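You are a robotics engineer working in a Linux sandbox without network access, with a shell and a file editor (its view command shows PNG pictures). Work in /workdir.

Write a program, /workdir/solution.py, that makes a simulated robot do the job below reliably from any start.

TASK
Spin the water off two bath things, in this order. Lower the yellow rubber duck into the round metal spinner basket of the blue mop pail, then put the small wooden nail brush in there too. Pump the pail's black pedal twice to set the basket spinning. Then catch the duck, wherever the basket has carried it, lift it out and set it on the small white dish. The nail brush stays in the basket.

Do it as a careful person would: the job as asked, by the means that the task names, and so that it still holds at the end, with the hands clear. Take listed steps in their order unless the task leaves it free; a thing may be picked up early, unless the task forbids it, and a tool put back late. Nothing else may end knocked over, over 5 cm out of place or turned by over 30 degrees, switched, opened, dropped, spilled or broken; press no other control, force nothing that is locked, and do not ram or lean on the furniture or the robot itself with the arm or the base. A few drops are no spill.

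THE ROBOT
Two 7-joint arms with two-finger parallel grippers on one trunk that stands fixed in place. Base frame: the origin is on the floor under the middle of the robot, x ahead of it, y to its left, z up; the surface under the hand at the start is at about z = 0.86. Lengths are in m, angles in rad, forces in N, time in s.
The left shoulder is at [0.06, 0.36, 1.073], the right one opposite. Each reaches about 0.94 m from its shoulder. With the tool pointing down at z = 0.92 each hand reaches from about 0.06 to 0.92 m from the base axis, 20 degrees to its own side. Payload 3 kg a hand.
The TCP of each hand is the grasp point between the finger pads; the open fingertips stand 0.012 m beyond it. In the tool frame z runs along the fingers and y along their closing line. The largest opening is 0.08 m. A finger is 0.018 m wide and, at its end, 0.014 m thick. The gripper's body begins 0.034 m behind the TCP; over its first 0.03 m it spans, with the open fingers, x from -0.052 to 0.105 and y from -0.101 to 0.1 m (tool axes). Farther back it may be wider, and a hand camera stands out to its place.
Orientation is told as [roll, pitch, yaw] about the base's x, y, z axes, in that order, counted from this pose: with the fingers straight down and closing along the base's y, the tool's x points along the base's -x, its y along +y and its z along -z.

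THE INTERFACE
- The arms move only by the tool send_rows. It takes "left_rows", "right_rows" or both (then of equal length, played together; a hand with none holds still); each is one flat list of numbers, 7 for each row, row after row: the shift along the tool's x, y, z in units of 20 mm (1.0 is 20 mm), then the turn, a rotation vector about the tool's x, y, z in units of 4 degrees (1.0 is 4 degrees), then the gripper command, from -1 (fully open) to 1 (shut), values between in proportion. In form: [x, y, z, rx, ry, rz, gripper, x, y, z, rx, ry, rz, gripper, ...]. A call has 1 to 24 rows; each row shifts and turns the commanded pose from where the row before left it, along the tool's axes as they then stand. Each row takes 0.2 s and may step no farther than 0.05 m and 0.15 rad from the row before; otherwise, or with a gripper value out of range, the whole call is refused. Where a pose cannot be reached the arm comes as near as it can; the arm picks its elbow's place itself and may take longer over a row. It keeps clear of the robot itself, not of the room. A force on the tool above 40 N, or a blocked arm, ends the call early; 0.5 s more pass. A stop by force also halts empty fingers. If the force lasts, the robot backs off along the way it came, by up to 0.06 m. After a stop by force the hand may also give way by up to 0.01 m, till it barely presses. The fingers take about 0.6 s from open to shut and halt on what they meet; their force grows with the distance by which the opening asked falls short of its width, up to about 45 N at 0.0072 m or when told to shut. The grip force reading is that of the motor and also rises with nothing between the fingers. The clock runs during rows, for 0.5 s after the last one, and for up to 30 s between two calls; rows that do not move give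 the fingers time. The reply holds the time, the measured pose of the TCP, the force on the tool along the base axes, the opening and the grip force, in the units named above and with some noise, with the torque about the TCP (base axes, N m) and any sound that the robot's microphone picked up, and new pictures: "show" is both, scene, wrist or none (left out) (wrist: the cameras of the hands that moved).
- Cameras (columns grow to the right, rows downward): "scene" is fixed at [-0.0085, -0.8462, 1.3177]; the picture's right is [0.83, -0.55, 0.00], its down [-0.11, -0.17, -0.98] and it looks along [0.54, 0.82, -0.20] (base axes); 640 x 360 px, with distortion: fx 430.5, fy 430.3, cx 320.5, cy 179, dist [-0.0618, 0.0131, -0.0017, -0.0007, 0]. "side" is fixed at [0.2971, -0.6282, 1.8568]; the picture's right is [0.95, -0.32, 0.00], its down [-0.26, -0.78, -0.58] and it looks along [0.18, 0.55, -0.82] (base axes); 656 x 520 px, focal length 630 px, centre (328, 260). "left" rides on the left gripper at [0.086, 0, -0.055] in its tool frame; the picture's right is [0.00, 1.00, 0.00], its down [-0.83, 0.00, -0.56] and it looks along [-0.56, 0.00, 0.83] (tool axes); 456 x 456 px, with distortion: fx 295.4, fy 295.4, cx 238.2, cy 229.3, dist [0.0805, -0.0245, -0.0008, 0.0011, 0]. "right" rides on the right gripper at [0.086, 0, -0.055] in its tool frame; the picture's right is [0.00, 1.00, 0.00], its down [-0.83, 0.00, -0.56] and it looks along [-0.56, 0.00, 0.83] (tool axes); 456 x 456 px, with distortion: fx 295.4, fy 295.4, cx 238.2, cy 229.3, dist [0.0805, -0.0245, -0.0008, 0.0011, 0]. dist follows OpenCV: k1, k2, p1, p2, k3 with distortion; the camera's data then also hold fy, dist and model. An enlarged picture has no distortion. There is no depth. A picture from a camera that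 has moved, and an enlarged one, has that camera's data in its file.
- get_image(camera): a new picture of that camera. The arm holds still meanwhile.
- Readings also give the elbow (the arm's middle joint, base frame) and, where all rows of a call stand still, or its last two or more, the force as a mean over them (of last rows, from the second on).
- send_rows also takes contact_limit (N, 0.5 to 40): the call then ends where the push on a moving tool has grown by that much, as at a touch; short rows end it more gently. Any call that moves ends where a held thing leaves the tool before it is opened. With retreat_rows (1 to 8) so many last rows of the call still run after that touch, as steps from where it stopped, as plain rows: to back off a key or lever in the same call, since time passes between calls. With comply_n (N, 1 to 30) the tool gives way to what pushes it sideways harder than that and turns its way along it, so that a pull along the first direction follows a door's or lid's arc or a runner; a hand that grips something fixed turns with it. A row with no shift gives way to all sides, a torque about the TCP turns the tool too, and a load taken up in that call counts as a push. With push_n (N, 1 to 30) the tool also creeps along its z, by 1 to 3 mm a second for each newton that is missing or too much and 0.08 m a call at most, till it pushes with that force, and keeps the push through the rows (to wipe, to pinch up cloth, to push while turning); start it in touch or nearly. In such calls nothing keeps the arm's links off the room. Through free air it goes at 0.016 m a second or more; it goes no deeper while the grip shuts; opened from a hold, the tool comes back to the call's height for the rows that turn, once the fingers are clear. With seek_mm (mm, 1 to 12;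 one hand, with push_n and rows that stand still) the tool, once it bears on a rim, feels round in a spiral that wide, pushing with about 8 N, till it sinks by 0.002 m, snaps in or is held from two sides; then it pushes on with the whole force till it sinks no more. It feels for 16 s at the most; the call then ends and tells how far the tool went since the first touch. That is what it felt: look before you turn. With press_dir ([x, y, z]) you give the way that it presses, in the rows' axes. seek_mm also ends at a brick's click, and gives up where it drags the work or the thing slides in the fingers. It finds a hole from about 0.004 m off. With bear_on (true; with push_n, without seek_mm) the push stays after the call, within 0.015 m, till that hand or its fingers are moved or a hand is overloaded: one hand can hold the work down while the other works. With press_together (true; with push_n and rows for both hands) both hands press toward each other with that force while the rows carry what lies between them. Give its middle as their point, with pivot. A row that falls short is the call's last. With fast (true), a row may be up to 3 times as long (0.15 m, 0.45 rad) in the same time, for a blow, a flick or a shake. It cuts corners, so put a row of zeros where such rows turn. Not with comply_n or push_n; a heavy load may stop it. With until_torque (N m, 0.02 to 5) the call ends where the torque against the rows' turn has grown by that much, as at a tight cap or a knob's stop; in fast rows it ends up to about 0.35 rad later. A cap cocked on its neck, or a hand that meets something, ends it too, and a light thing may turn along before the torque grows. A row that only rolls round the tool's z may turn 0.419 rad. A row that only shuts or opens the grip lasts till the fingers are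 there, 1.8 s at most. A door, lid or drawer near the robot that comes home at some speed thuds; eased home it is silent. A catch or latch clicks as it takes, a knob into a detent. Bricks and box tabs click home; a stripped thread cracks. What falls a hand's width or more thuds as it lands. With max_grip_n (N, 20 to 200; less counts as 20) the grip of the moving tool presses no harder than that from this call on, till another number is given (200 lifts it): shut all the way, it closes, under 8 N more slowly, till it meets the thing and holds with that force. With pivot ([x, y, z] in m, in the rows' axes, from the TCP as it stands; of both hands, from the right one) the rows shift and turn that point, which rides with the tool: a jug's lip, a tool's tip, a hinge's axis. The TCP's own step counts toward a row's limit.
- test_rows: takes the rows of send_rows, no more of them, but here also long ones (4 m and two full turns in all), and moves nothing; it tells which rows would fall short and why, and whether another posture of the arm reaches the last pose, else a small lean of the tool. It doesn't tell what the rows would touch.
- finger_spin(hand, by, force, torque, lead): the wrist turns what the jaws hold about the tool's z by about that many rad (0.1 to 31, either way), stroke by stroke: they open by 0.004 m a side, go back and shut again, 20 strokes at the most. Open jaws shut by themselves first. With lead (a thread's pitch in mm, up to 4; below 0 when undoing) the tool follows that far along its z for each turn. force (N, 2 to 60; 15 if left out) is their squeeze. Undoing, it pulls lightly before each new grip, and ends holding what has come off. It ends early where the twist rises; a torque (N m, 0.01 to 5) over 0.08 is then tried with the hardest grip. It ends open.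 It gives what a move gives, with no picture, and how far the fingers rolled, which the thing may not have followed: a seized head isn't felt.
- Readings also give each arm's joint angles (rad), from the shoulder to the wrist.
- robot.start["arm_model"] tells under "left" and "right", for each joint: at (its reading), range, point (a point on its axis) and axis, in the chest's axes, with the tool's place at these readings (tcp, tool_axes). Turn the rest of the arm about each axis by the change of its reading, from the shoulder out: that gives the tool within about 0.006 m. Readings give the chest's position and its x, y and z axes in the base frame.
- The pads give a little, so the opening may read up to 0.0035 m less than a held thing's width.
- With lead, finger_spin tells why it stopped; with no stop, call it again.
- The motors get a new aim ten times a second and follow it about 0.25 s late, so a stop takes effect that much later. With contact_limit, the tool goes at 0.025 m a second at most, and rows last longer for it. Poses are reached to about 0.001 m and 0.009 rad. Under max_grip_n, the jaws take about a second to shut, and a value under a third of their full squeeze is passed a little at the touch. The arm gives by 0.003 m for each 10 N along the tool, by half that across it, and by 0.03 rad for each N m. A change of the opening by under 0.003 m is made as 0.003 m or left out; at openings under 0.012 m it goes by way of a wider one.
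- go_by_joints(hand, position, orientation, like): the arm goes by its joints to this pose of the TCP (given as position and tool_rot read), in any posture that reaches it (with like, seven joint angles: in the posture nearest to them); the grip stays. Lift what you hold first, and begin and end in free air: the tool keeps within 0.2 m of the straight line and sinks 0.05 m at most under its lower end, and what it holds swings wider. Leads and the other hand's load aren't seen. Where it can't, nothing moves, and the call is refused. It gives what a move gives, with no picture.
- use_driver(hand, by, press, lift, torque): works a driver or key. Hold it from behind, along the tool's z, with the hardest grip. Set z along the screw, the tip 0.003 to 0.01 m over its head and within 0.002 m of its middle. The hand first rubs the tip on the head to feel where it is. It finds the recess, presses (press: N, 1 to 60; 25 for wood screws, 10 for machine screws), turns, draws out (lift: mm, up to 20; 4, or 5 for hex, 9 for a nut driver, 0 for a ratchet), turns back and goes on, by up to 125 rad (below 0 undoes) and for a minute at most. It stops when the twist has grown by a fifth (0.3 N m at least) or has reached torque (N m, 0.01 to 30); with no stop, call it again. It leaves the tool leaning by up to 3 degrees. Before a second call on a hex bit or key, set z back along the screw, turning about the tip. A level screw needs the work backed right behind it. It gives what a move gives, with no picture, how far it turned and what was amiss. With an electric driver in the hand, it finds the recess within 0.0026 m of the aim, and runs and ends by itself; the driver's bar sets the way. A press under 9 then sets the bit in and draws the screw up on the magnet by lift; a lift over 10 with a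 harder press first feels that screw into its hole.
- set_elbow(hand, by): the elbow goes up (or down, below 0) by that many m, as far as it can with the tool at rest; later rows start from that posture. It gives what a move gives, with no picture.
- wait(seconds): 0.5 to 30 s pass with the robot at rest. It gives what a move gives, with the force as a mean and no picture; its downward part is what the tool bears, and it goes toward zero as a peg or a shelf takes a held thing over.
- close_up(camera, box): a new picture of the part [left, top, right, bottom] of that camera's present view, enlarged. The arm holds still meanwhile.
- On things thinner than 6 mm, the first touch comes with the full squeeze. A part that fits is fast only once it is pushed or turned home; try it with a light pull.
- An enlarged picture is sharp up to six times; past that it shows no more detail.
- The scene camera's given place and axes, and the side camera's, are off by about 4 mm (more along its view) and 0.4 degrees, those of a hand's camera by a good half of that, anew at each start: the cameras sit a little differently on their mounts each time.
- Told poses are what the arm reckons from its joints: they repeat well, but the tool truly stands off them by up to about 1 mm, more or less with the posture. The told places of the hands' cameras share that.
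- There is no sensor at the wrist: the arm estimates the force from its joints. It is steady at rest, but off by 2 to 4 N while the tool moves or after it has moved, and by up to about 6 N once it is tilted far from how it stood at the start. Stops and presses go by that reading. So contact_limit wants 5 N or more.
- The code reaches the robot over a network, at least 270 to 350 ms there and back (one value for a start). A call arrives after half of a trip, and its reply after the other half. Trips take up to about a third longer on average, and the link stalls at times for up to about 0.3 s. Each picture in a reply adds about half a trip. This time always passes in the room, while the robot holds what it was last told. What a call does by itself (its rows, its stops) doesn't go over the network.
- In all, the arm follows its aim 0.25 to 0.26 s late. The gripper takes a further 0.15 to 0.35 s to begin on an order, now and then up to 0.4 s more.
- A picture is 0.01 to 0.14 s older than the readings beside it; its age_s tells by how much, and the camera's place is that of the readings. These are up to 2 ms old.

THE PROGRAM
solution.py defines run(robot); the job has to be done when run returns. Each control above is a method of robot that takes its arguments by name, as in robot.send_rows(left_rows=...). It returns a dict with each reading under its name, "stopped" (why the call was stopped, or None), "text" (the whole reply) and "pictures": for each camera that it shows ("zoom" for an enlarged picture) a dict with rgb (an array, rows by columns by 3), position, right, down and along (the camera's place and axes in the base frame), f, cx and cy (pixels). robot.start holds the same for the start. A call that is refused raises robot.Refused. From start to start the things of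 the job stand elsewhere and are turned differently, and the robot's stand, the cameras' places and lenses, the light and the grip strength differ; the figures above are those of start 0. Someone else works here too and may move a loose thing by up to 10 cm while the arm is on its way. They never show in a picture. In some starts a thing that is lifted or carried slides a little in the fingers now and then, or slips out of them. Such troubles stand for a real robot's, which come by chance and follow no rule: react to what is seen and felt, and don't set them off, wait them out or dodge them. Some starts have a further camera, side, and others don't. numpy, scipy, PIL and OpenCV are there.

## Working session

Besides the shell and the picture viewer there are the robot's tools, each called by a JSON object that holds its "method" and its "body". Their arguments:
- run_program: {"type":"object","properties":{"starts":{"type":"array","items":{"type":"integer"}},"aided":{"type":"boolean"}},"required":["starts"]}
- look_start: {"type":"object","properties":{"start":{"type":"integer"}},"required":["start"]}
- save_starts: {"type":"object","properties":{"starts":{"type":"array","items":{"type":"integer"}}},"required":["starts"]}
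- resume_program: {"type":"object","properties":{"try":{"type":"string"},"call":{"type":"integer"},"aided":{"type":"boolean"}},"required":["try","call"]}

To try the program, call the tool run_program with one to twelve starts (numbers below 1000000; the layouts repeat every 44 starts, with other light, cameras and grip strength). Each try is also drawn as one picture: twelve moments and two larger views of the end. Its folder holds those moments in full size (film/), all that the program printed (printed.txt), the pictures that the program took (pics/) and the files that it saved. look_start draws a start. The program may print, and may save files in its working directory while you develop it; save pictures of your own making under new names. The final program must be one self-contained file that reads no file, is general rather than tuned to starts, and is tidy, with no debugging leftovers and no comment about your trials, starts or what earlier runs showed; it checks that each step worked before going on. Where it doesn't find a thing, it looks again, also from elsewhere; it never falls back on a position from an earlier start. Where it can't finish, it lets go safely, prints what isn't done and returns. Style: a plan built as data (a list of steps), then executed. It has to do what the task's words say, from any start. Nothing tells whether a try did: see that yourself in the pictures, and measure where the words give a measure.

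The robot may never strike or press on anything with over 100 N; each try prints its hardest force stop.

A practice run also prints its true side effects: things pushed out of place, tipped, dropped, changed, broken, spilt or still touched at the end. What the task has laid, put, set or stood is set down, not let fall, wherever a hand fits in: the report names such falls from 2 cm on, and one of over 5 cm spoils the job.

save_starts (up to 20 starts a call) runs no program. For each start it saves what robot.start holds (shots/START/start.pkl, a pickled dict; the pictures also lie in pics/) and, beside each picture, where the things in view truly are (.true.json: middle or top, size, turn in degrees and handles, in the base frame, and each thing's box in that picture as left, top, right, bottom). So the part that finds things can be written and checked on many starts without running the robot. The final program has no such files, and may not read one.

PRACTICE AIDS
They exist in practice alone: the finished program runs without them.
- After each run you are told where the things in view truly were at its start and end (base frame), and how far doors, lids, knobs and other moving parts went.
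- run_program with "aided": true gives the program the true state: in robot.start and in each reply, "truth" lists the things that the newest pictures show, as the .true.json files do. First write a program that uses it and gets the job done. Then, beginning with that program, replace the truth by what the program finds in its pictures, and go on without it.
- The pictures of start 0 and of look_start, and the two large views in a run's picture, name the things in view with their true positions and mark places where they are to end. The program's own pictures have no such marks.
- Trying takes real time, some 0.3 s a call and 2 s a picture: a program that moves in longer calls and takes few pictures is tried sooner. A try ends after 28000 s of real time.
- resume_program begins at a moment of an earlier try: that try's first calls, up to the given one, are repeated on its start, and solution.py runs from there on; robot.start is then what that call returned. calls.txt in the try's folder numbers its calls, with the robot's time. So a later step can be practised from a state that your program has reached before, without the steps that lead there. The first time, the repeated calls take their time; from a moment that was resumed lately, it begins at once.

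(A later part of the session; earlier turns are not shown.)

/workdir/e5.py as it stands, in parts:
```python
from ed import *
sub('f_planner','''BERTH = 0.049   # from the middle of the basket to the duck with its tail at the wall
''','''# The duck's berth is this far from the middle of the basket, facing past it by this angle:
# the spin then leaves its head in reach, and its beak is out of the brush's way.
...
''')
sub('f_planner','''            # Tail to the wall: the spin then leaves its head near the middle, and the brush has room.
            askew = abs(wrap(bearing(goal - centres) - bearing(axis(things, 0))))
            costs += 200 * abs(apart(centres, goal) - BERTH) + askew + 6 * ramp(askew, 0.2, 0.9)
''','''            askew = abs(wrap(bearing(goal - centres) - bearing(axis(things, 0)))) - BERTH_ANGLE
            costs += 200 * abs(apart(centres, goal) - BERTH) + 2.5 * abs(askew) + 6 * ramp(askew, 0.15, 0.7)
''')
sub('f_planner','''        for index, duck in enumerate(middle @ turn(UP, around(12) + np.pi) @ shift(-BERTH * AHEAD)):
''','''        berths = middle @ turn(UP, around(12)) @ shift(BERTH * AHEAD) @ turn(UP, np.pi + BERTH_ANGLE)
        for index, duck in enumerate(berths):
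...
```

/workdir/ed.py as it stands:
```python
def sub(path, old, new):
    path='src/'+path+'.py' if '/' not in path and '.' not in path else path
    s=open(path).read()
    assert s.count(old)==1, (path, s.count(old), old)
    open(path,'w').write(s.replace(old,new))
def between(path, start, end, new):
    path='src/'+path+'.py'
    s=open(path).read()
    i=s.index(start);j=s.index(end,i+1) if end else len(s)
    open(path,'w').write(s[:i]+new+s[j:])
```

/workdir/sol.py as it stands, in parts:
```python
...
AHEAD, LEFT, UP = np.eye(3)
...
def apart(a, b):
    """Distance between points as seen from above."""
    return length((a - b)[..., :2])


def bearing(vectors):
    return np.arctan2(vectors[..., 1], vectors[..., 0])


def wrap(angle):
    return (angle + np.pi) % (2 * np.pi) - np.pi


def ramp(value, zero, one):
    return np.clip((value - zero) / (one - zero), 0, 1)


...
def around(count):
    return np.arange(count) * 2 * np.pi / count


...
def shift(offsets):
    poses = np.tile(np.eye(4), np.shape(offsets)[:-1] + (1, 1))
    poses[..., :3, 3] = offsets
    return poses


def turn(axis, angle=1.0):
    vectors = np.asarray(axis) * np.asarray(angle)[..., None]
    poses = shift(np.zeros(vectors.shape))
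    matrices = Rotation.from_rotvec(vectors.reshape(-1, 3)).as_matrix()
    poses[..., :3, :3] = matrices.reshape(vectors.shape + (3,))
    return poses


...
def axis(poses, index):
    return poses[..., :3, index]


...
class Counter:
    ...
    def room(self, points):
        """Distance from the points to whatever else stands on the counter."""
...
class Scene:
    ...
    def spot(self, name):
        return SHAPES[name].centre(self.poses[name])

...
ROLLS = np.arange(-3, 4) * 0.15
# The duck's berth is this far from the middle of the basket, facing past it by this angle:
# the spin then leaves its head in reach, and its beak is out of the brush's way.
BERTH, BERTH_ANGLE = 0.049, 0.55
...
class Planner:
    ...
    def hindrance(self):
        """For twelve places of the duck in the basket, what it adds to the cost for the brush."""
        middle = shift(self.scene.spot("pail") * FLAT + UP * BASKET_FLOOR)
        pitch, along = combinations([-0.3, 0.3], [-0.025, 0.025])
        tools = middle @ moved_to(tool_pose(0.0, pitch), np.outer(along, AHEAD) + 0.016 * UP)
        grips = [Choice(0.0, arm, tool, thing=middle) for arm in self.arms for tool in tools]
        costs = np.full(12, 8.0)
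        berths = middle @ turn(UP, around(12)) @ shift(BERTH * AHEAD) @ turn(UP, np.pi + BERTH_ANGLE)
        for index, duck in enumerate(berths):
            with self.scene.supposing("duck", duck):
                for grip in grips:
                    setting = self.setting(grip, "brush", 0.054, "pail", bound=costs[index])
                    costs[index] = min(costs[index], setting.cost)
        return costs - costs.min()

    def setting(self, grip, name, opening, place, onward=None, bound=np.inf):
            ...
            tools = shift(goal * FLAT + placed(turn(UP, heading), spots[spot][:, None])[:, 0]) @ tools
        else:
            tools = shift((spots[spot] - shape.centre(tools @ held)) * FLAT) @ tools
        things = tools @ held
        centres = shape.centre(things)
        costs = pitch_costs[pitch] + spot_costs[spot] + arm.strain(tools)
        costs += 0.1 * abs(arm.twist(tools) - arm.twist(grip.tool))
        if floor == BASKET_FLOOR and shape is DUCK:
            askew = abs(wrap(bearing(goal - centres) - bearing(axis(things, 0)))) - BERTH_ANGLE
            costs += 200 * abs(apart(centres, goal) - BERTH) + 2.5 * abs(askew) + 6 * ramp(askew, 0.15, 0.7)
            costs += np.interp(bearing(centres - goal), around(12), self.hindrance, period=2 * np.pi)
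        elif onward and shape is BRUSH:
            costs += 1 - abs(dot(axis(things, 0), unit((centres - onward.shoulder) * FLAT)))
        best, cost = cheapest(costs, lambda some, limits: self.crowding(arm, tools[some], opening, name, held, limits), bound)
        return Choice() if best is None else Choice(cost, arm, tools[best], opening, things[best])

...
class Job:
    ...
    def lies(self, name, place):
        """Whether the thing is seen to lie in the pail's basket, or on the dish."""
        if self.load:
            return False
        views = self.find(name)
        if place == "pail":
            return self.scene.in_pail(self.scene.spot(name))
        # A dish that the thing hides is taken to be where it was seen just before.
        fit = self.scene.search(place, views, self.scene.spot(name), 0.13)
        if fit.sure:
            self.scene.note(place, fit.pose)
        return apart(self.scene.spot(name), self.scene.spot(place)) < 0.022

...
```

```bash
cd /workdir && python3 - <<'EOF'
from ed import *
between('f_planner',"# The duck's berth is this far","LEANS =","BERTH = 0.049   # from the middle of the basket to the duck with its tail at the wall\n")
sub('f_planner',"""        berths = middle @ turn(UP, around(12)) @ shift(BERTH * AHEAD) @ turn(UP, np.pi + BERTH_ANGLE)
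        for index, duck in enumerate(berths):
""","""        for index, duck in enumerate(middle @ turn(UP, around(12) + np.pi) @ shift(-BERTH * AHEAD)):
""")
sub('f_planner',"""            askew = abs(wrap(bearing(goal - centres) - bearing(axis(things, 0)))) - BERTH_ANGLE
            costs += 200 * abs(apart(centres, goal) - BERTH) + 2.5 * abs(askew) + 6 * ramp(askew, 0.15, 0.7)
""","""            # Tail to the wall: the spin then leaves its head near the middle, and the brush has room.
            askew = abs(wrap(bearing(goal - centres) - bearing(axis(things, 0))))
            costs += 200 * abs(apart(centres, goal) - BERTH) + askew + 6 * ramp(askew, 0.2, 0.9)
""")
sub('g_job',"self.scene.spot(place)) < 0.022","self.scene.spot(place)) < 0.014")
EOF
./build.sh && ./mk.sh && cat mk.sh build.sh lg.sh; grep -n "NOTE duck" runs/02[68]*/log.txt | awk -F: '{a[$1]=$0} END{for(k in a)print a[k]}' | cut -c1-150
```

```text
#!/bin/bash
cd /workdir && ./build.sh && cat sol.py dbg.py > solution.py && python3 -c "import solution"
#!/bin/bash
cd /workdir && cat src/[a-z]_*.py > sol.py
#!/bin/bash
# short log of a run
cut -c1-${W:-175} runs/$1/log.txt | grep -v "TEXT.*out of reach\|search\|mount\|swivel\| look \|transfer\|lower to\|track \|NOTE pail\| pedal \| off \|in hand\|fingers (0.0[1-9]"
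runs/028_start23/log.txt:238: 465.2 #127 NOTE duck (0.706 0.355 0.864) yaw 158 up 1.00 ERR -0.4 -1.9 -0.5 yaw 1 tilt 0 score 0.57 edge 0 0.139
runs/028_start9/log.txt:246: 478.2 #134 NOTE duck (0.718 0.486 0.864) yaw -124 up 1.00 ERR 0.3 0.5 -0.5 yaw -1 tilt 0 score 0.61 edge 1 0.140
runs/026_start35/log.txt:305: 539.4 #137 NOTE duck (0.537 -0.213 1.012) yaw 66 up 0.00 ERR -2.7 0.8 -7.0 yaw -38 tilt 31 score 0.24 edge 0 0.138
runs/028_start19/log.txt:191: 365.1 #99 NOTE duck (0.705 0.138 0.864) yaw -14 up 1.00 ERR -0.0 3.5 -3.5 yaw 0 tilt 16 score 0.52 edge 0 0.138
runs/026_start40/log.txt:169: 271.5 #80 NOTE duck (0.722 -0.231 0.864) yaw 164 up 1.00 ERR 0.9 0.5 -0.5 yaw -0 tilt 0 score 0.59 edge -46 0.159
runs/026_start13/log.txt:188: 341.6 #97 NOTE duck (0.558 0.373 0.864) yaw -136 up 1.00 ERR -1.7 -1.2 -0.5 yaw -1 tilt 0 score 0.60 edge 0 0.149
runs/028_start35/log.txt:219: 417.5 #113 NOTE duck (0.441 0.337 0.864) yaw -99 up 1.00 ERR -0.9 -0.4 -0.5 yaw 0 tilt 0 score 0.64 edge 0 0.140
runs/026_start9/log.txt:217: 407.4 #114 NOTE duck (0.715 0.485 0.864) yaw -121 up 1.00 ERR 0.4 1.4 -0.5 yaw 1 tilt 0 score 0.56 edge 1 0.141
runs/028_start3/log.txt:246: 447.0 #117 NOTE duck (0.739 0.389 0.864) yaw -92 up 1.00 ERR 1.3 -1.6 -0.5 yaw -2 tilt 0 score 0.62 edge -2 0.165
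runs/028_start25/log.txt:193: 336.3 #97 NOTE duck (0.764 -0.228 0.864) yaw 87 up 1.00 ERR 0.0 0.5 -0.5 yaw 1 tilt 0 score 0.53 edge -46 0.163
runs/026_start8/log.txt:228: 453.3 #129 NOTE duck (0.778 0.487 0.864) yaw 45 up 1.00 ERR -0.5 0.1 -0.5 yaw 0 tilt 0 score 0.65 edge 0 0.149
runs/026_start29/log.txt:264: 460.3 #130 NOTE duck (0.115 0.830 0.864) yaw 25 up 1.00 ERR 0.5 0.4 -0.5 yaw 2 tilt 0 score 0.52 edge 45 0.157
```

```bash
cd /workdir && cat src/a_geometry.py src/c_views.py
```

```text
"""Spin the water off a rubber duck and a nail brush in the basket of a mop pail.

The job is the list PLAN at the end of this file. Things are found by fitting their outlines
to the pictures of the hand cameras, and every grip and set-down is picked from many
candidates by reach and free room. Lengths are in m and angles in rad; a pose is a 4 x 4
matrix in the base frame, and most helpers take whole stacks of poses.
"""
from contextlib import contextmanager
from dataclasses import dataclass
from functools import cached_property
from typing import Callable

import cv2
import numpy as np
from scipy import ndimage
from scipy.optimize import least_squares
from scipy.spatial.distance import cdist
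from scipy.spatial.transform import Rotation

AHEAD, LEFT, UP = np.eye(3)
FLAT = AHEAD + LEFT

COUNTER = 0.86
BASKET_FLOOR = COUNTER + 0.118
BASKET_RIM = COUNTER + 0.205
PAIL_RIM = COUNTER + 0.24
DISH_FLOOR = COUNTER + 0.004
TRAVEL_HEIGHT = PAIL_RIM + 0.09
LOW_CARRY = 0.045
BASKET_RADIUS = 0.098
PAIL_FOOT, PAIL_MOUTH, PAIL_RADIUS = 0.126, 0.133, 0.14
PEDAL_PIVOT, PEDAL_TREAD = np.array([0.163, 0.0, 0.085]), np.array([0.088, 0.0, 0.007])
PEDAL_SLOPE, PEDAL_TRAVEL = np.radians([12, 42])
CAMERA_PLACE, CAMERA_SLANT = np.array([0.086, 0.0, -0.055]), np.radians(34)
WIDE_OPEN = 0.08


class Setback(Exception):
    """One attempt went wrong; the step looks again and repeats it."""


class Failure(Exception):
    """A step cannot be finished."""


# ---------------------------------------------------------------------------- geometry

def dot(a, b):
    return np.einsum("...i,...i", a, b)


def length(vectors):
    return np.sqrt(dot(vectors, vectors))


def unit(vectors):
    return vectors / np.maximum(length(vectors), 1e-9)[..., None]


def apart(a, b):
    """Distance between points as seen from above."""
    return length((a - b)[..., :2])


def bearing(vectors):
    return np.arctan2(vectors[..., 1], vectors[..., 0])


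def wrap(angle):
    return (angle + np.pi) % (2 * np.pi) - np.pi


def ramp(value, zero, one):
    return np.clip((value - zero) / (one - zero), 0, 1)


def only(allowed):
    """A cost that rules out what isn't allowed."""
    return np.where(allowed, 0.0, np.inf)


def around(count):
    return np.arange(count) * 2 * np.pi / count


def combinations(*options):
    """Every combination of the options, as one flat array for each of them."""
    return [grid.ravel() for grid in np.meshgrid(*options, indexing="ij")]


def ring(radius, height, count):
    angles = around(count)
    return np.c_[radius * np.cos(angles), radius * np.sin(angles), np.full(count, height)]


def shift(offsets):
    poses = np.tile(np.eye(4), np.shape(offsets)[:-1] + (1, 1))
    poses[..., :3, 3] = offsets
    return poses


def turn(axis, angle=1.0):
    vectors = np.asarray(axis) * np.asarray(angle)[..., None]
    poses = shift(np.zeros(vectors.shape))
    matrices = Rotation.from_rotvec(vectors.reshape(-1, 3)).as_matrix()
    poses[..., :3, :3] = matrices.reshape(vectors.shape + (3,))
    return poses


def origin(poses):
    return poses[..., :3, 3]


def axis(poses, index):
    return poses[..., :3, index]


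def moved_to(poses, positions):
    return shift(positions - origin(poses)) @ poses


def placed(poses, points):
    """The points of a body, as they lie when the body has these poses."""
    return points @ np.swapaxes(poses[..., :3, :3], -1, -2) + poses[..., None, :3, 3]


def tool_pose(heading, pitch=0.0, roll=0.0):
    """The hand with its camera looking toward heading; pitch swings the fingers back, roll aside."""
    return turn(UP, heading) @ turn(LEFT, pitch + np.pi) @ turn(AHEAD, roll)


def blob(centre, radii, box=(0, 0, 0), pitch=0.0):
    """Points on an ellipsoid or, given a box's half sizes, on that box rounded by it."""
    index = np.arange(300) + 0.5
    rise, swing = 1 - index / 150, index * np.pi * (3 - np.sqrt(5))
    width = np.sqrt(1 - rise ** 2)
    ball = np.c_[width * np.cos(swing), width * np.sin(swing), rise]
    return placed(shift(centre) @ turn(LEFT, pitch), ball * radii + np.sign(ball) * box)


def balls(start, end, radius, count):
    """A row of balls, each as x, y, z and radius."""
    return np.c_[np.linspace(start, end, count), np.full(count, radius)]


# ---------------------------------------------------------------------------- pictures

DISC = cv2.getStructuringElement(cv2.MORPH_ELLIPSE, (7, 7))


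def grain(rgb):
    """How speckled the picture is at each pixel; the border of a plain surface stays sharp."""
    grey = cv2.GaussianBlur(rgb.mean(axis=2), (0, 0), 0.7) + 15
    speckle = np.log(cv2.morphologyEx(grey, cv2.MORPH_CLOSE, DISC) / cv2.morphologyEx(grey, cv2.MORPH_OPEN, DISC))
    return cv2.medianBlur(speckle, 5)


def mottle(rgb):
    """How much the picture varies in every direction around each pixel; lines and edges don't count."""
    grey = np.log(cv2.GaussianBlur(rgb.mean(axis=2), (0, 0), 0.9) + 30)
    return cv2.blur(np.sqrt(np.maximum(cv2.cornerMinEigenVal(grey, 5), 0)), (3, 3))


def counter_look(rgb):
    """Colour, grain and mottle of the counter, the most mottled of the dull surfaces in view."""
    smooth, mottled = cv2.blur(rgb, (9, 9)), mottle(rgb)
    even = cv2.erode(mottled, DISC, iterations=3)
    dull = (smooth.min(axis=2) >= 0.55 * smooth.max(axis=2)) & (smooth.mean(axis=2) > 30)
    chosen = dull & (even >= np.percentile(even[dull], 80))
    return np.median(np.dstack([smooth, grain(rgb), mottled])[chosen], axis=0)


def bare_counter(rgb, look):
    """The large patches that look like the counter's top."""
    balanced = (cv2.blur(rgb, (7, 7)) + 2) / look[:3]
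    alike = (balanced.min(axis=2) > 0.72 * balanced.max(axis=2)) & (balanced.mean(axis=2) > 0.2)
    mask = cv2.medianBlur((alike & (mottle(rgb) > 0.35 * look[4])).astype(np.uint8), 7)
    plain = ndimage.binary_opening(grain(rgb) < 0.25 * look[3])
    mask[ndimage.binary_dilation(plain, iterations=3)] = 0
    mask = cv2.erode(cv2.morphologyEx(mask, cv2.MORPH_OPEN, DISC, iterations=2), DISC)
    _, labels, stats, _ = cv2.connectedComponentsWithStats(mask)
    return mask * (stats[labels, cv2.CC_STAT_AREA] > 1500)


def colour_maps(rgb, look):
    """For each colour of the job, how much each pixel has of it, from 0 to 1."""
    def within(quantity, *limits):
        return np.interp(quantity, limits, [0, 1, 1, 0])

    balanced = (cv2.GaussianBlur(rgb, (0, 0), 0.8) + 2) / look[:3].astype(np.float32)
    hue, saturation, value = cv2.split(cv2.cvtColor(balanced, cv2.COLOR_RGB2HSV))
    speckle = grain(rgb) / look[3]
    brightness = np.sqrt(ramp(value, 0.08, 1.8))
    # Ratios of the channels tell wood from yellow in light and shade alike.
    red, warm = np.log(balanced[..., 0] / balanced[..., 1]), np.log(balanced[..., 1] / balanced[..., 2])
    tint = np.degrees(np.arctan2(red, warm))
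    orange = ramp(red, 0.45, 0.75) * ramp(warm, 0.0, 0.3) * ramp(value, 0.1, 0.3)
    yellow = within(tint, -18, -8, 12, 22) * ramp(warm, 0.35, 1.4)
    wood = within(tint, 10, 18, 38, 50) * ramp(red + warm, 0.15, 0.45) * ramp(red, 0.9, 0.6)
    blue = within(hue, 180, 192, 215, 232) * ramp(saturation, 0.15, 0.5) * ramp(value, 0.02, 0.08)
    # The pedal is glossy: it looks dark, or grey and smooth where it mirrors a lamp.
    dark = ramp(cv2.morphologyEx(value, cv2.MORPH_CLOSE, DISC) ** 0.5, 1.1, 0.45)
    black = np.maximum(0.65 * dark, ramp(speckle, 0.6, 0.25) * ramp(value, 2.5, 1.2)) * (1 - blue)
    return {"yellow": np.maximum(yellow, orange) * brightness, "orange": orange, "wood": wood * brightness,
            "blue": blue, "metal": (1 - blue) * ramp(value, 0.1, 0.4),
            "white": ramp(speckle, 0.52, 0.17) * ramp(value, 0.25, 0.8) * ramp(saturation, 0.35, 0.18),
            "black": black,
            "bare": bare_counter(rgb, look)}


class Camera:
    """One camera: how the counter looks to it, and how far it sits off its told place."""

    def __init__(self):
        self.mount = np.eye(4)
        self.looks, self.features, self.matches = [], [], []

    def view(self, picture, opening=None, overview=False):
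        """Makes a view of a picture; an overview of the counter also teaches the camera."""
        rgb = picture["rgb"].astype(np.float32)
        if overview:
            self.looks.append(counter_look(rgb))
        view = View(picture, self, colour_maps(rgb, max(self.looks, key=lambda look: look[4])))
        if opening is not None:
            view.mask_fingers(opening)
            if overview:
                self.match(view, picture["rgb"])
                self.calibrate()
        return view

    def on_counter(self, told, rays, mount):
        poses = told @ mount
        rays = (poses[..., :3, :3] @ rays[..., None])[..., 0]
        return origin(poses) + rays * (COUNTER - origin(poses)[..., 2:]) / np.minimum(rays[:, 2:], -0.2)

    def match(self, view, rgb):
        """Pairs specks of the counter in this view with the same specks in earlier ones."""
        grey, bare = cv2.cvtColor(rgb, cv2.COLOR_RGB2GRAY), (view.maps["bare"] > 0).astype(np.uint8)
        keys, marks = cv2.SIFT_create(contrastThreshold=0.02).detectAndCompute(grey, bare)
        if len(keys) < 20:
            return
        rays = view.rays(np.array([key.pt for key in keys]) - 0.25)
        for told, earlier_rays, earlier_marks in self.features[-6:]:
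            pairs = np.array([(best.queryIdx, best.trainIdx)
                              for best, second in cv2.BFMatcher().knnMatch(marks, earlier_marks, k=2)
                              if best.distance < 0.78 * second.distance], int).reshape(-1, 2)
            here, there = rays[pairs[:, 0]], earlier_rays[pairs[:, 1]]
            spots = [1000 * self.on_counter(*seen, self.mount)[:, :2].copy()
                     for seen in ((view.told, here), (told, there))]
            close = np.flatnonzero(apart(*spots) < 20)
            if len(close) >= 20:
                _, alike = cv2.findHomography(spots[0][close], spots[1][close], cv2.RANSAC, 2.0)
                close = close[alike.ravel() > 0]
            if len(close) >= 20:
                self.matches.append((view.told, here[close], told, there[close]))
        self.features.append((view.told, rays, marks))

    def calibrate(self):
        """Finds the mount that brings paired specks together; the arm itself errs a little too."""
        def mount(error):
            return shift(error[:3] * 0.0025) @ turn(error[3:] * 0.004)

        def residuals(error):
            guess, parts = mount(error), [error]
            for pair in self.matches:
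                misses = self.on_counter(*pair[:2], guess) - self.on_counter(*pair[2:], guess)
                parts.append((misses - 0.9 * misses.mean(axis=0)).ravel() * 1e4 / len(misses) ** 0.5)
            return np.concatenate(parts)

        if self.matches:
            self.mount = mount(least_squares(residuals, np.zeros(6), bounds=(-4, 4)).x)


class View:
    """One picture, as colour maps, and the place it was taken from."""

    def __init__(self, picture, camera, maps):
        self.camera = camera
        self.maps = {name: image.astype(np.float32) for name, image in maps.items()}
        left, _, right = np.linalg.svd(np.c_[picture["right"], picture["down"], picture["along"]])
        self.told = shift(np.asarray(picture["position"]))
        self.told[:3, :3] = left @ right
        self.focus = np.array([picture["f"], picture.get("fy") or picture["f"]])
        self.centre = np.array([picture["cx"], picture["cy"]])
        self.distortion = np.zeros(5) if picture.get("dist") is None else np.asarray(picture["dist"], float)

    @property
    def eye(self):
        return origin(self.told @ self.camera.mount)

    def pixel_size(self, point):
        return length(point - self.eye) / self.focus[0]

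    def rays(self, pixels):
        ideal = cv2.undistortPoints(((pixels - self.centre) / self.focus)[:, None], np.eye(3), self.distortion)
        return np.c_[ideal[:, 0], np.ones(len(pixels))]

    def pixels(self, local):
        """Column and row of points given in the camera's frame; far outside if out of view."""
        depth = np.maximum(local[..., 2], 1e-3)
        x, y = local[..., 0] / depth, local[..., 1] / depth
        k1, k2, p1, p2, k3 = self.distortion
        r2 = x * x + y * y
        gain = np.where(r2 < 1.6, 1 + r2 * (k1 + r2 * (k2 + r2 * k3)), 10)
        return np.stack([x * gain + 2 * p1 * x * y + p2 * (r2 + 2 * x * x),
                         y * gain + 2 * p2 * x * y + p1 * (r2 + 2 * y * y)], axis=-1) * self.focus + self.centre

    def sample(self, colour, points):
        """The colour's map at these points; not a number where the picture doesn't show them."""
        pixels = self.pixels(placed(np.linalg.inv(self.told @ self.camera.mount), points))
        return ndimage.map_coordinates(self.maps[colour], [pixels[..., 1], pixels[..., 0]], order=1, cval=np.nan)

    def mask_fingers(self, opening):
        along = np.array([-np.sin(CAMERA_SLANT), 0, np.cos(CAMERA_SLANT)])
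        mask = np.zeros(self.maps["blue"].shape, np.uint8)
        for side in (-1, 1):
            corners = np.array([[x, side * (opening / 2 + y), z] for x in (-0.011, 0.011)
                                for y, z in ((0, 0.013), (0.017, 0.013), (0, -0.034), (0.032, -0.034))])
            pixels = self.pixels((corners - CAMERA_PLACE) @ np.c_[LEFT, np.cross(along, LEFT), along])
            cv2.fillConvexPoly(mask, cv2.convexHull(pixels.astype(np.int32)), 1)
        mask = cv2.dilate(mask, np.ones((17, 17), np.uint8)) > 0
        for image in self.maps.values():
            image[mask] = np.nan
```

{"method": "run_program", "body": {"starts": [46,48,49,51,54,55,56,58], "aided": true}}

```text
start 46: the program ran to its end; ended at 357 s after 96 calls; force stops 0; side effects: none; picture: runs/029_start46/film.png
truly, at the start (base frame, m): rubber duck middle [0.525, 0.139, 0.898], turned 89.0 degrees; mop spinner basket top [0.53, -0.1, 0.978], turned 1.0 degrees; nail brush middle [0.435, 0.103, 0.877], turned -94.0 degrees; mop pail pedal middle [0.53, -0.317, 0.956], turned to -0.0 degrees (shut 0.0, open 42.0); tablet dish middle [0.492, 0.354, 0.867], turned 80.0 degrees; mop spinner basket middle [0.53, -0.1, 1.001], turned to 1.3 degrees (shut 0.0, open 360.0); toothbrush button middle [0.708, 0.27, 0.945], slid to -0.0 (shut 0.0, open 0.004); toothbrush button middle [0.708, 0.2, 0.945], slid to -0.0 (shut 0.0, open 0.004)
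truly, at the end (base frame, m): rubber duck middle [0.497, 0.359, 0.902], turned -105.0 degrees; mop spinner basket top [0.529, -0.1, 0.978], turned -125.0 degrees; nail brush middle [0.478, -0.11, 0.995], turned -169.0 degrees; mop pail pedal middle [0.53, -0.317, 0.956], turned to -0.0 degrees (shut 0.0, open 42.0); tablet dish middle [0.492, 0.354, 0.867], turned 80.0 degrees; cleaning tablet middle [0.48, 0.64, 0.863], turned -90.0 degrees; cleaning tablet middle [0.48, 0.7, 0.863], turned -90.0 degrees; small jug middle [0.548, -0.743, 0.908], turned -150.0 degrees
truly, parts that move: mop pail pedal turns from 0 (shut) to 42 (open) degrees: -0 at the start, -0 to 41.7 on the way, -0 at the end; mop spinner basket turns from 0 (shut) to 360 (open) degrees: 1.3 at the start, 0.5 to 1374.7 on the way, 1374.7 at the end; toothbrush button slides from 0 (shut) to 4 (open) mm: -0 at the start, -0 to -0 on the way, -0 at the end; brush washer switch slides from 0 (shut) to 14 (open) mm: 0 at the start, 0 to 0 on the way, 0 at the end; steriliser start button slides from 0 (shut) to 4 (open) mm: -0 at the start, -0 to -0 on the way, -0 at the end; ultrasonic start button slides from 0 (shut) to 4 (open) mm: -0 at the start, -0 to -0 on the way, -0 at the end; nail polish drawer slides from 0 (shut) to 370 (open) mm: 0 at the start, 0 to 0 on the way, 0 at the end; battery drawer slides from 0 (shut) to 370 (open) mm: 0 at the start, 0 to 0 on the way, 0 at the end

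start 48: the program ran to its end; ended at 462 s after 121 calls; force stops 0; side effects: none; picture: runs/029_start48/film.png
truly, at the start (base frame, m): rubber duck middle [0.75, 0.167, 0.898], turned -167.0 degrees; mop spinner basket top [0.68, -0.05, 0.978], turned 1.0 degrees; nail brush middle [0.595, 0.228, 0.877], turned -48.0 degrees; mop pail pedal middle [0.68, -0.267, 0.956], turned to -0.0 degrees (shut 0.0, open 42.0); tablet dish middle [0.707, 0.467, 0.867], turned -97.0 degrees; mop spinner basket middle [0.68, -0.05, 1.001], turned to 1.3 degrees (shut 0.0, open 360.0); spin mop pail middle [0.68, -0.06, 0.98], turned 0.0 degrees
truly, at the end (base frame, m): rubber duck middle [0.707, 0.466, 0.902], turned -61.0 degrees; mop spinner basket top [0.679, -0.051, 0.978], turned -30.0 degrees; nail brush middle [0.731, -0.043, 0.995], turned -9.0 degrees; mop pail pedal middle [0.681, -0.268, 0.956], turned to -0.0 degrees (shut 0.0, open 42.0); tablet dish middle [0.707, 0.467, 0.867], turned -97.0 degrees; foot file middle [0.23, -1.004, 1.088], turned 180.0 degrees
truly, parts that move: mop pail pedal turns from 0 (shut) to 42 (open) degrees: -0 at the start, -0 to 42 on the way, -0 at the end; mop spinner basket turns from 0 (shut) to 360 (open) degrees: 1.3 at the start, 1.3 to 1797.5 on the way, 1797.5 at the end; toothbrush button slides from 0 (shut) to 4 (open) mm: -0 at the start, -0 to -0 on the way, -0 at the end; brush washer switch slides from 0 (shut) to 14 (open) mm: 0 at the start, 0 to 0 on the way, 0 at the end; steriliser start button slides from 0 (shut) to 4 (open) mm: -0 at the start, -0 to -0 on the way, -0 at the end; steriliser lid turns from 0 (shut) to 100 (open) degrees: -0 at the start, -0 to -0 on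 the way, -0 at the end; charger contact bridge turns from 0 (shut) to 115 (open) degrees: 115 at the start, 115 to 115 on the way, 115 at the end; nail polish drawer slides from 0 (shut) to 370 (open) mm: 0 at the start, 0 to 0 on the way, 0 at the end
set the duck on the dish: stopped in row 22 (left hand): the held thin

start 49: the program ran to its end; ended at 512 s after 136 calls; force stops 0; side effects: none; picture: runs/029_start49/film.png
truly, at the start (base frame, m): rubber duck middle [0.818, 0.155, 0.898], turned 167.0 degrees; mop spinner basket top [0.73, -0.1, 0.978], turned 1.0 degrees; nail brush middle [0.639, 0.338, 0.877], turned -160.0 degrees; mop pail pedal middle [0.73, -0.317, 0.956], turned to -0.0 degrees (shut 0.0, open 42.0); tablet dish middle [0.731, 0.521, 0.867], turned 162.0 degrees
truly, at the end (base frame, m): rubber duck middle [0.733, 0.522, 0.902], turned 136.0 degrees; mop spinner basket top [0.73, -0.1, 0.978], turned 108.0 degrees; nail brush middle [0.706, -0.041, 0.996], turned -159.0 degrees; mop pail pedal middle [0.731, -0.317, 0.956], turned to -0.0 degrees (shut 0.0, open 42.0); tablet dish middle [0.731, 0.521, 0.867], turned 162.0 degrees; rings box drawer middle [0.33, -0.997, 1.451], slid to 0.0 (shut 0.0, open 0.125)
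truly, parts that move: mop pail pedal turns from 0 (shut) to 42 (open) degrees: -0 at the start, -0 to 42 on the way, -0 at the end; mop spinner basket turns from 0 (shut) to 360 (open) degrees: 1.3 at the start, 0.3 to 3708.1 on the way, 3708.1 at the end; brush washer switch slides from 0 (shut) to 14 (open) mm: 0 at the start, 0 to 0 on the way, 0 at the end; toothbrush button slides from 0 (shut) to 4 (open) mm: -0 at the start, -0 to -0 on the way, -0 at the end; steriliser start button slides from 0 (shut) to 4 (open) mm: -0 at the start, -0 to -0 on the way, -0 at the end; charger contact bridge turns from 0 (shut) to 115 (open) degrees: 115 at the start, 115 to 115 on the way, 115 at the end; nail polish drawer slides from 0 (shut) to 370 (open) mm: 0 at the start, 0 to 0 on the way, 0 at the end; brush washer disc turns from 0 (shut) to 360 (open) degrees: -0 at the start, -0 to -0 on the way, -0 at the end
lower the duck into the basket: stopped in row 4 (left hand): the held
lower the duck into the basket: stopped in row 6 (left hand): the held
lower the duck into the basket: the duck is no longer where it was; tr

start 51: the program ran to its end; ended at 358 s after 95 calls; force stops 0; side effects: none; picture: runs/029_start51/film.png
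truly, at the start (base frame, m): rubber duck middle [0.541, 0.068, 0.898], turned 100.0 degrees; mop spinner basket top [0.48, -0.15, 0.978], turned 1.0 degrees; nail brush middle [0.393, 0.065, 0.877], turned -87.0 degrees; mop pail pedal middle [0.48, -0.367, 0.956], turned to -0.0 degrees (shut 0.0, open 42.0); tablet dish middle [0.531, 0.428, 0.867], turned 28.0 degrees; toothbrush button middle [0.658, 0.22, 0.945], slid to -0.0 (shut 0.0, open 0.004); toothbrush button middle [0.658, 0.15, 0.945], slid to -0.0 (shut 0.0, open 0.004); electric toothbrush middle [0.675, 0.22, 0.966], turned -90.0 degrees; electric toothbrush middle [0.675, 0.15, 0.966], turned -90.0 degrees; mop spinner basket middle [0.48, -0.15, 1.001], turned to 1.3 degrees (shut 0.0, open 360.0); rechargeable battery middle [0.67, 0.06, 0.884], turned -90.0 degrees
truly, at the end (base frame, m): rubber duck middle [0.529, 0.425, 0.902], turned 94.0 degrees; mop spinner basket top [0.48, -0.15, 0.978], turned -106.0 degrees; nail brush middle [0.487, -0.199, 0.995], turned 67.0 degrees; mop pail pedal middle [0.48, -0.367, 0.956], turned to -0.0 degrees (shut 0.0, open 42.0); tablet dish middle [0.531, 0.428, 0.867], turned 28.0 degrees; cleaning tablet middle [0.43, 0.59, 0.863], turned -90.0 degrees; cleaning tablet middle [0.43, 0.65, 0.863], turned -90.0 degrees; small jug middle [0.498, -0.793, 0.908], turned -150.0 degrees; water jug middle [0.505, 0.82, 0.93], turned 180.0 degrees
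truly, parts that move: mop pail pedal turns from 0 (shut) to 42 (open) degrees: -0 at the start, -0 to 39.7 on the way, -0 at the end; toothbrush button slides from 0 (shut) to 4 (open) mm: -0 at the start, -0 to -0 on the way, -0 at the end; mop spinner basket turns from 0 (shut) to 360 (open) degrees: 1.3 at the start, 0.9 to 3493.4 on the way, 3493.4 at the end; brush washer switch slides from 0 (shut) to 14 (open) mm: 0 at the start, 0 to 0 on the way, 0 at the end; steriliser start button slides from 0 (shut) to 4 (open) mm: -0 at the start, -0 to -0 on the way, -0 at the end; charger contact bridge turns from 0 (shut) to 115 (open) degrees: 115 at the start, 115 to 115 on the way, 115 at the end; nail polish drawer slides from 0 (shut) to 370 (open) mm: 0 at the start, 0 to 0 on the way, 0 at the end; battery drawer slides from 0 (shut) to 370 (open) mm: 0 at the start, 0 to 0 on the way, 0 at the end

start 54: the program ran to its end; ended at 411 s after 105 calls; force stops 0; side effects: rubber duck on the floor; picture: runs/029_start54/film.png
truly, at the start (base frame, m): rubber duck middle [0.598, 0.123, 0.898], turned 179.0 degrees; mop spinner basket top [0.53, -0.2, 0.978], turned 1.0 degrees; nail brush middle [0.602, -0.009, 0.877], turned 171.0 degrees; mop pail pedal middle [0.53, -0.417, 0.956], turned to -0.0 degrees (shut 0.0, open 42.0); tablet dish middle [0.462, 0.386, 0.867], turned 105.0 degrees; mop spinner basket middle [0.53, -0.2, 1.001], turned to 1.3 degrees (shut 0.0, open 360.0)
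truly, at the end (base frame, m): rubber duck middle [0.439, 0.391, 0.038], turned -92.0 degrees; mop spinner basket top [0.53, -0.2, 0.978], turned 89.0 degrees; nail brush middle [0.572, -0.169, 0.995], turned -121.0 degrees; mop pail pedal middle [0.531, -0.417, 0.956], turned to -0.0 degrees (shut 0.0, open 42.0); tablet dish middle [0.462, 0.386, 0.867], turned 105.0 degrees; cleaning tablet middle [0.48, 0.6, 0.863], turned -90.0 degrees; cleaning tablet middle [0.48, 0.54, 0.863], turned -90.0 degrees; water jug middle [0.555, 0.77, 0.93], turned 180.0 degrees
truly, parts that move: mop pail pedal turns from 0 (shut) to 42 (open) degrees: -0 at the start, -0 to 40.1 on the way, -0 at the end; mop spinner basket turns from 0 (shut) to 360 (open) degrees: 1.3 at the start, -0.5 to 3689 on the way, 3689 at the end; toothbrush button slides from 0 (shut) to 4 (open) mm: -0 at the start, -0 to -0 on the way, -0 at the end; brush washer switch slides from 0 (shut) to 14 (open) mm: 0 at the start, 0 to 0 on the way, 0 at the end; steriliser start button slides from 0 (shut) to 4 (open) mm: -0 at the start, -0 to -0 on the way, -0 at the end; charger contact bridge turns from 0 (shut) to 115 (open) degrees: 115 at the start, 115 to 115 on the way, 115 at the end; nail polish drawer slides from 0 (shut) to 370 (open) mm: 0 at the start, 0 to 0 on the way, 0 at the end; battery drawer slides from 0 (shut) to 370 (open) mm: 0 at the start, 0 to 0 on the way, 0 at the end
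lower the duck into the basket: the duck is no longer where it was; tr
set the duck on the dish: stopped in row 21 (left hand): the held thin
stopped: the duck was not found
not done: set the duck on the dish
not done: leave the brush in the basket

start 55: the program ran to its end; ended at 414 s after 117 calls; force stops 0; side effects: none; picture: runs/029_start55/film.png
truly, at the start (base frame, m): rubber duck middle [0.754, 0.224, 0.898], turned -22.0 degrees; mop spinner basket top [0.73, -0.1, 0.978], turned 1.0 degrees; nail brush middle [0.765, 0.107, 0.877], turned 178.0 degrees; mop pail pedal middle [0.73, -0.317, 0.956], turned to -0.0 degrees (shut 0.0, open 42.0); tablet dish middle [0.767, 0.491, 0.867], turned -38.0 degrees
truly, at the end (base frame, m): rubber duck middle [0.768, 0.491, 0.902], turned -91.0 degrees; mop spinner basket top [0.729, -0.101, 0.978], turned 76.0 degrees; nail brush middle [0.74, -0.098, 0.995], turned 127.0 degrees; mop pail pedal middle [0.73, -0.318, 0.956], turned to -0.0 degrees (shut 0.0, open 42.0); tablet dish middle [0.767, 0.491, 0.867], turned -38.0 degrees; rings box drawer middle [0.33, -0.997, 1.451], slid to 0.0 (shut 0.0, open 0.125)
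truly, parts that move: mop pail pedal turns from 0 (shut) to 42 (open) degrees: -0 at the start, -0 to 41.8 on the way, -0 at the end; rings box drawer slides from 0 (shut) to 125 (open) mm: 0 at the start, 0 to 0 on the way, 0 at the end; mop spinner basket turns from 0 (shut) to 360 (open) degrees: 1.3 at the start, -8.1 to 1.3 on the way, -8.1 at the end; toothbrush button slides from 0 (shut) to 4 (open) mm: -0 at the start, -0 to -0 on the way, -0 at the end; steriliser start button slides from 0 (shut) to 4 (open) mm: -0 at the start, -0 to -0 on the way, -0 at the end; nail polish drawer slides from 0 (shut) to 370 (open) mm: 0 at the start, 0 to 0 on the way, 0 at the end; battery drawer slides from 0 (shut) to 370 (open) mm: 0 at the start, 0 to 0 on the way, 0 at the end; brush washer disc turns from 0 (shut) to 360 (open) degrees: -0 at the start, -0 to -0 on the way, -0 at the end

start 56: the program ran to its end; ended at 358 s after 94 calls; force stops 0; side effects: none; picture: runs/029_start56/film.png
truly, at the start (base frame, m): rubber duck middle [0.71, 0.228, 0.898], turned -38.0 degrees; mop spinner basket top [0.68, -0.05, 0.978], turned 1.0 degrees; nail brush middle [0.578, 0.377, 0.877], turned 108.0 degrees; mop pail pedal middle [0.68, -0.267, 0.956], turned to -0.0 degrees (shut 0.0, open 42.0); tablet dish middle [0.702, 0.411, 0.867], turned 127.0 degrees; mop spinner basket middle [0.68, -0.05, 1.001], turned to 1.3 degrees (shut 0.0, open 360.0)
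truly, at the end (base frame, m): rubber duck middle [0.699, 0.409, 0.902], turned -163.0 degrees; mop spinner basket top [0.679, -0.051, 0.978], turned -177.0 degrees; nail brush middle [0.643, -0.014, 0.995], turned -59.0 degrees; mop pail pedal middle [0.681, -0.267, 0.956], turned to -0.0 degrees (shut 0.0, open 42.0); tablet dish middle [0.702, 0.411, 0.867], turned 127.0 degrees; foot file middle [0.23, -1.004, 1.088], turned 180.0 degrees
truly, parts that move: mop pail pedal turns from 0 (shut) to 42 (open) degrees: -0 at the start, -0 to 42 on the way, -0 at the end; mop spinner basket turns from 0 (shut) to 360 (open) degrees: 1.3 at the start, 0.9 to 1690.7 on the way, 1690.7 at the end; toothbrush button slides from 0 (shut) to 4 (open) mm: -0 at the start, -0 to -0 on the way, -0 at the end; brush washer switch slides from 0 (shut) to 14 (open) mm: 0 at the start, 0 to 0 on the way, 0 at the end; steriliser start button slides from 0 (shut) to 4 (open) mm: -0 at the start, -0 to -0 on the way, -0 at the end; charger contact bridge turns from 0 (shut) to 115 (open) degrees: 115 at the start, 115 to 115 on the way, 115 at the end; nail polish drawer slides from 0 (shut) to 370 (open) mm: 0 at the start, 0 to 0 on the way, 0 at the end; battery drawer slides from 0 (shut) to 370 (open) mm: 0 at the start, 0 to 0 on the way, 0 at the end

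start 58: the program ran to its end; ended at 362 s after 94 calls; force stops 0; side effects: none; picture: runs/029_start58/film.png
truly, at the start (base frame, m): rubber duck middle [0.542, 0.062, 0.898], turned 96.0 degrees; mop spinner basket top [0.48, -0.15, 0.978], turned 1.0 degrees; nail brush middle [0.375, 0.119, 0.877], turned -76.0 degrees; mop pail pedal middle [0.48, -0.367, 0.956], turned to -0.0 degrees (shut 0.0, open 42.0); tablet dish middle [0.414, 0.369, 0.867], turned -10.0 degrees; mop spinner basket middle [0.48, -0.15, 1.001], turned to 1.3 degrees (shut 0.0, open 360.0); spin mop pail middle [0.48, -0.16, 0.98], turned 0.0 degrees
truly, at the end (base frame, m): rubber duck middle [0.415, 0.367, 0.902], turned -89.0 degrees; mop spinner basket top [0.479, -0.151, 0.978], turned -52.0 degrees; nail brush middle [0.55, -0.144, 0.995], turned 93.0 degrees; mop pail pedal middle [0.481, -0.367, 0.956], turned to -0.0 degrees (shut 0.0, open 42.0); tablet dish middle [0.414, 0.369, 0.867], turned -10.0 degrees; cleaning tablet middle [0.43, 0.59, 0.863], turned -90.0 degrees; cleaning tablet middle [0.43, 0.65, 0.863], turned -90.0 degrees; small jug middle [0.498, -0.793, 0.908], turned -150.0 degrees; water jug middle [0.505, 0.82, 0.93], turned 180.0 degrees
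truly, parts that move: mop pail pedal turns from 0 (shut) to 42 (open) degrees: -0 at the start, -0 to 39.3 on the way, -0 at the end; mop spinner basket turns from 0 (shut) to 360 (open) degrees: 1.3 at the start, 1.2 to 1391.3 on the way, 1391.3 at the end; brush washer switch slides from 0 (shut) to 14 (open) mm: 0 at the start, 0 to 0 on the way, 0 at the end; steriliser start button slides from 0 (shut) to 4 (open) mm: -0 at the start, -0 to -0 on the way, -0 at the end; toothbrush button slides from 0 (shut) to 4 (open) mm: -0 at the start, -0 to -0 on the way, -0 at the end; charger contact bridge turns from 0 (shut) to 115 (open) degrees: 115 at the start, 115 to 115 on the way, 115 at the end; nail polish drawer slides from 0 (shut) to 370 (open) mm: 0 at the start, 0 to 0 on the way, 0 at the end; battery drawer slides from 0 (shut) to 370 (open) mm: 0 at the start, 0 to 0 on the way, 0 at the end
```

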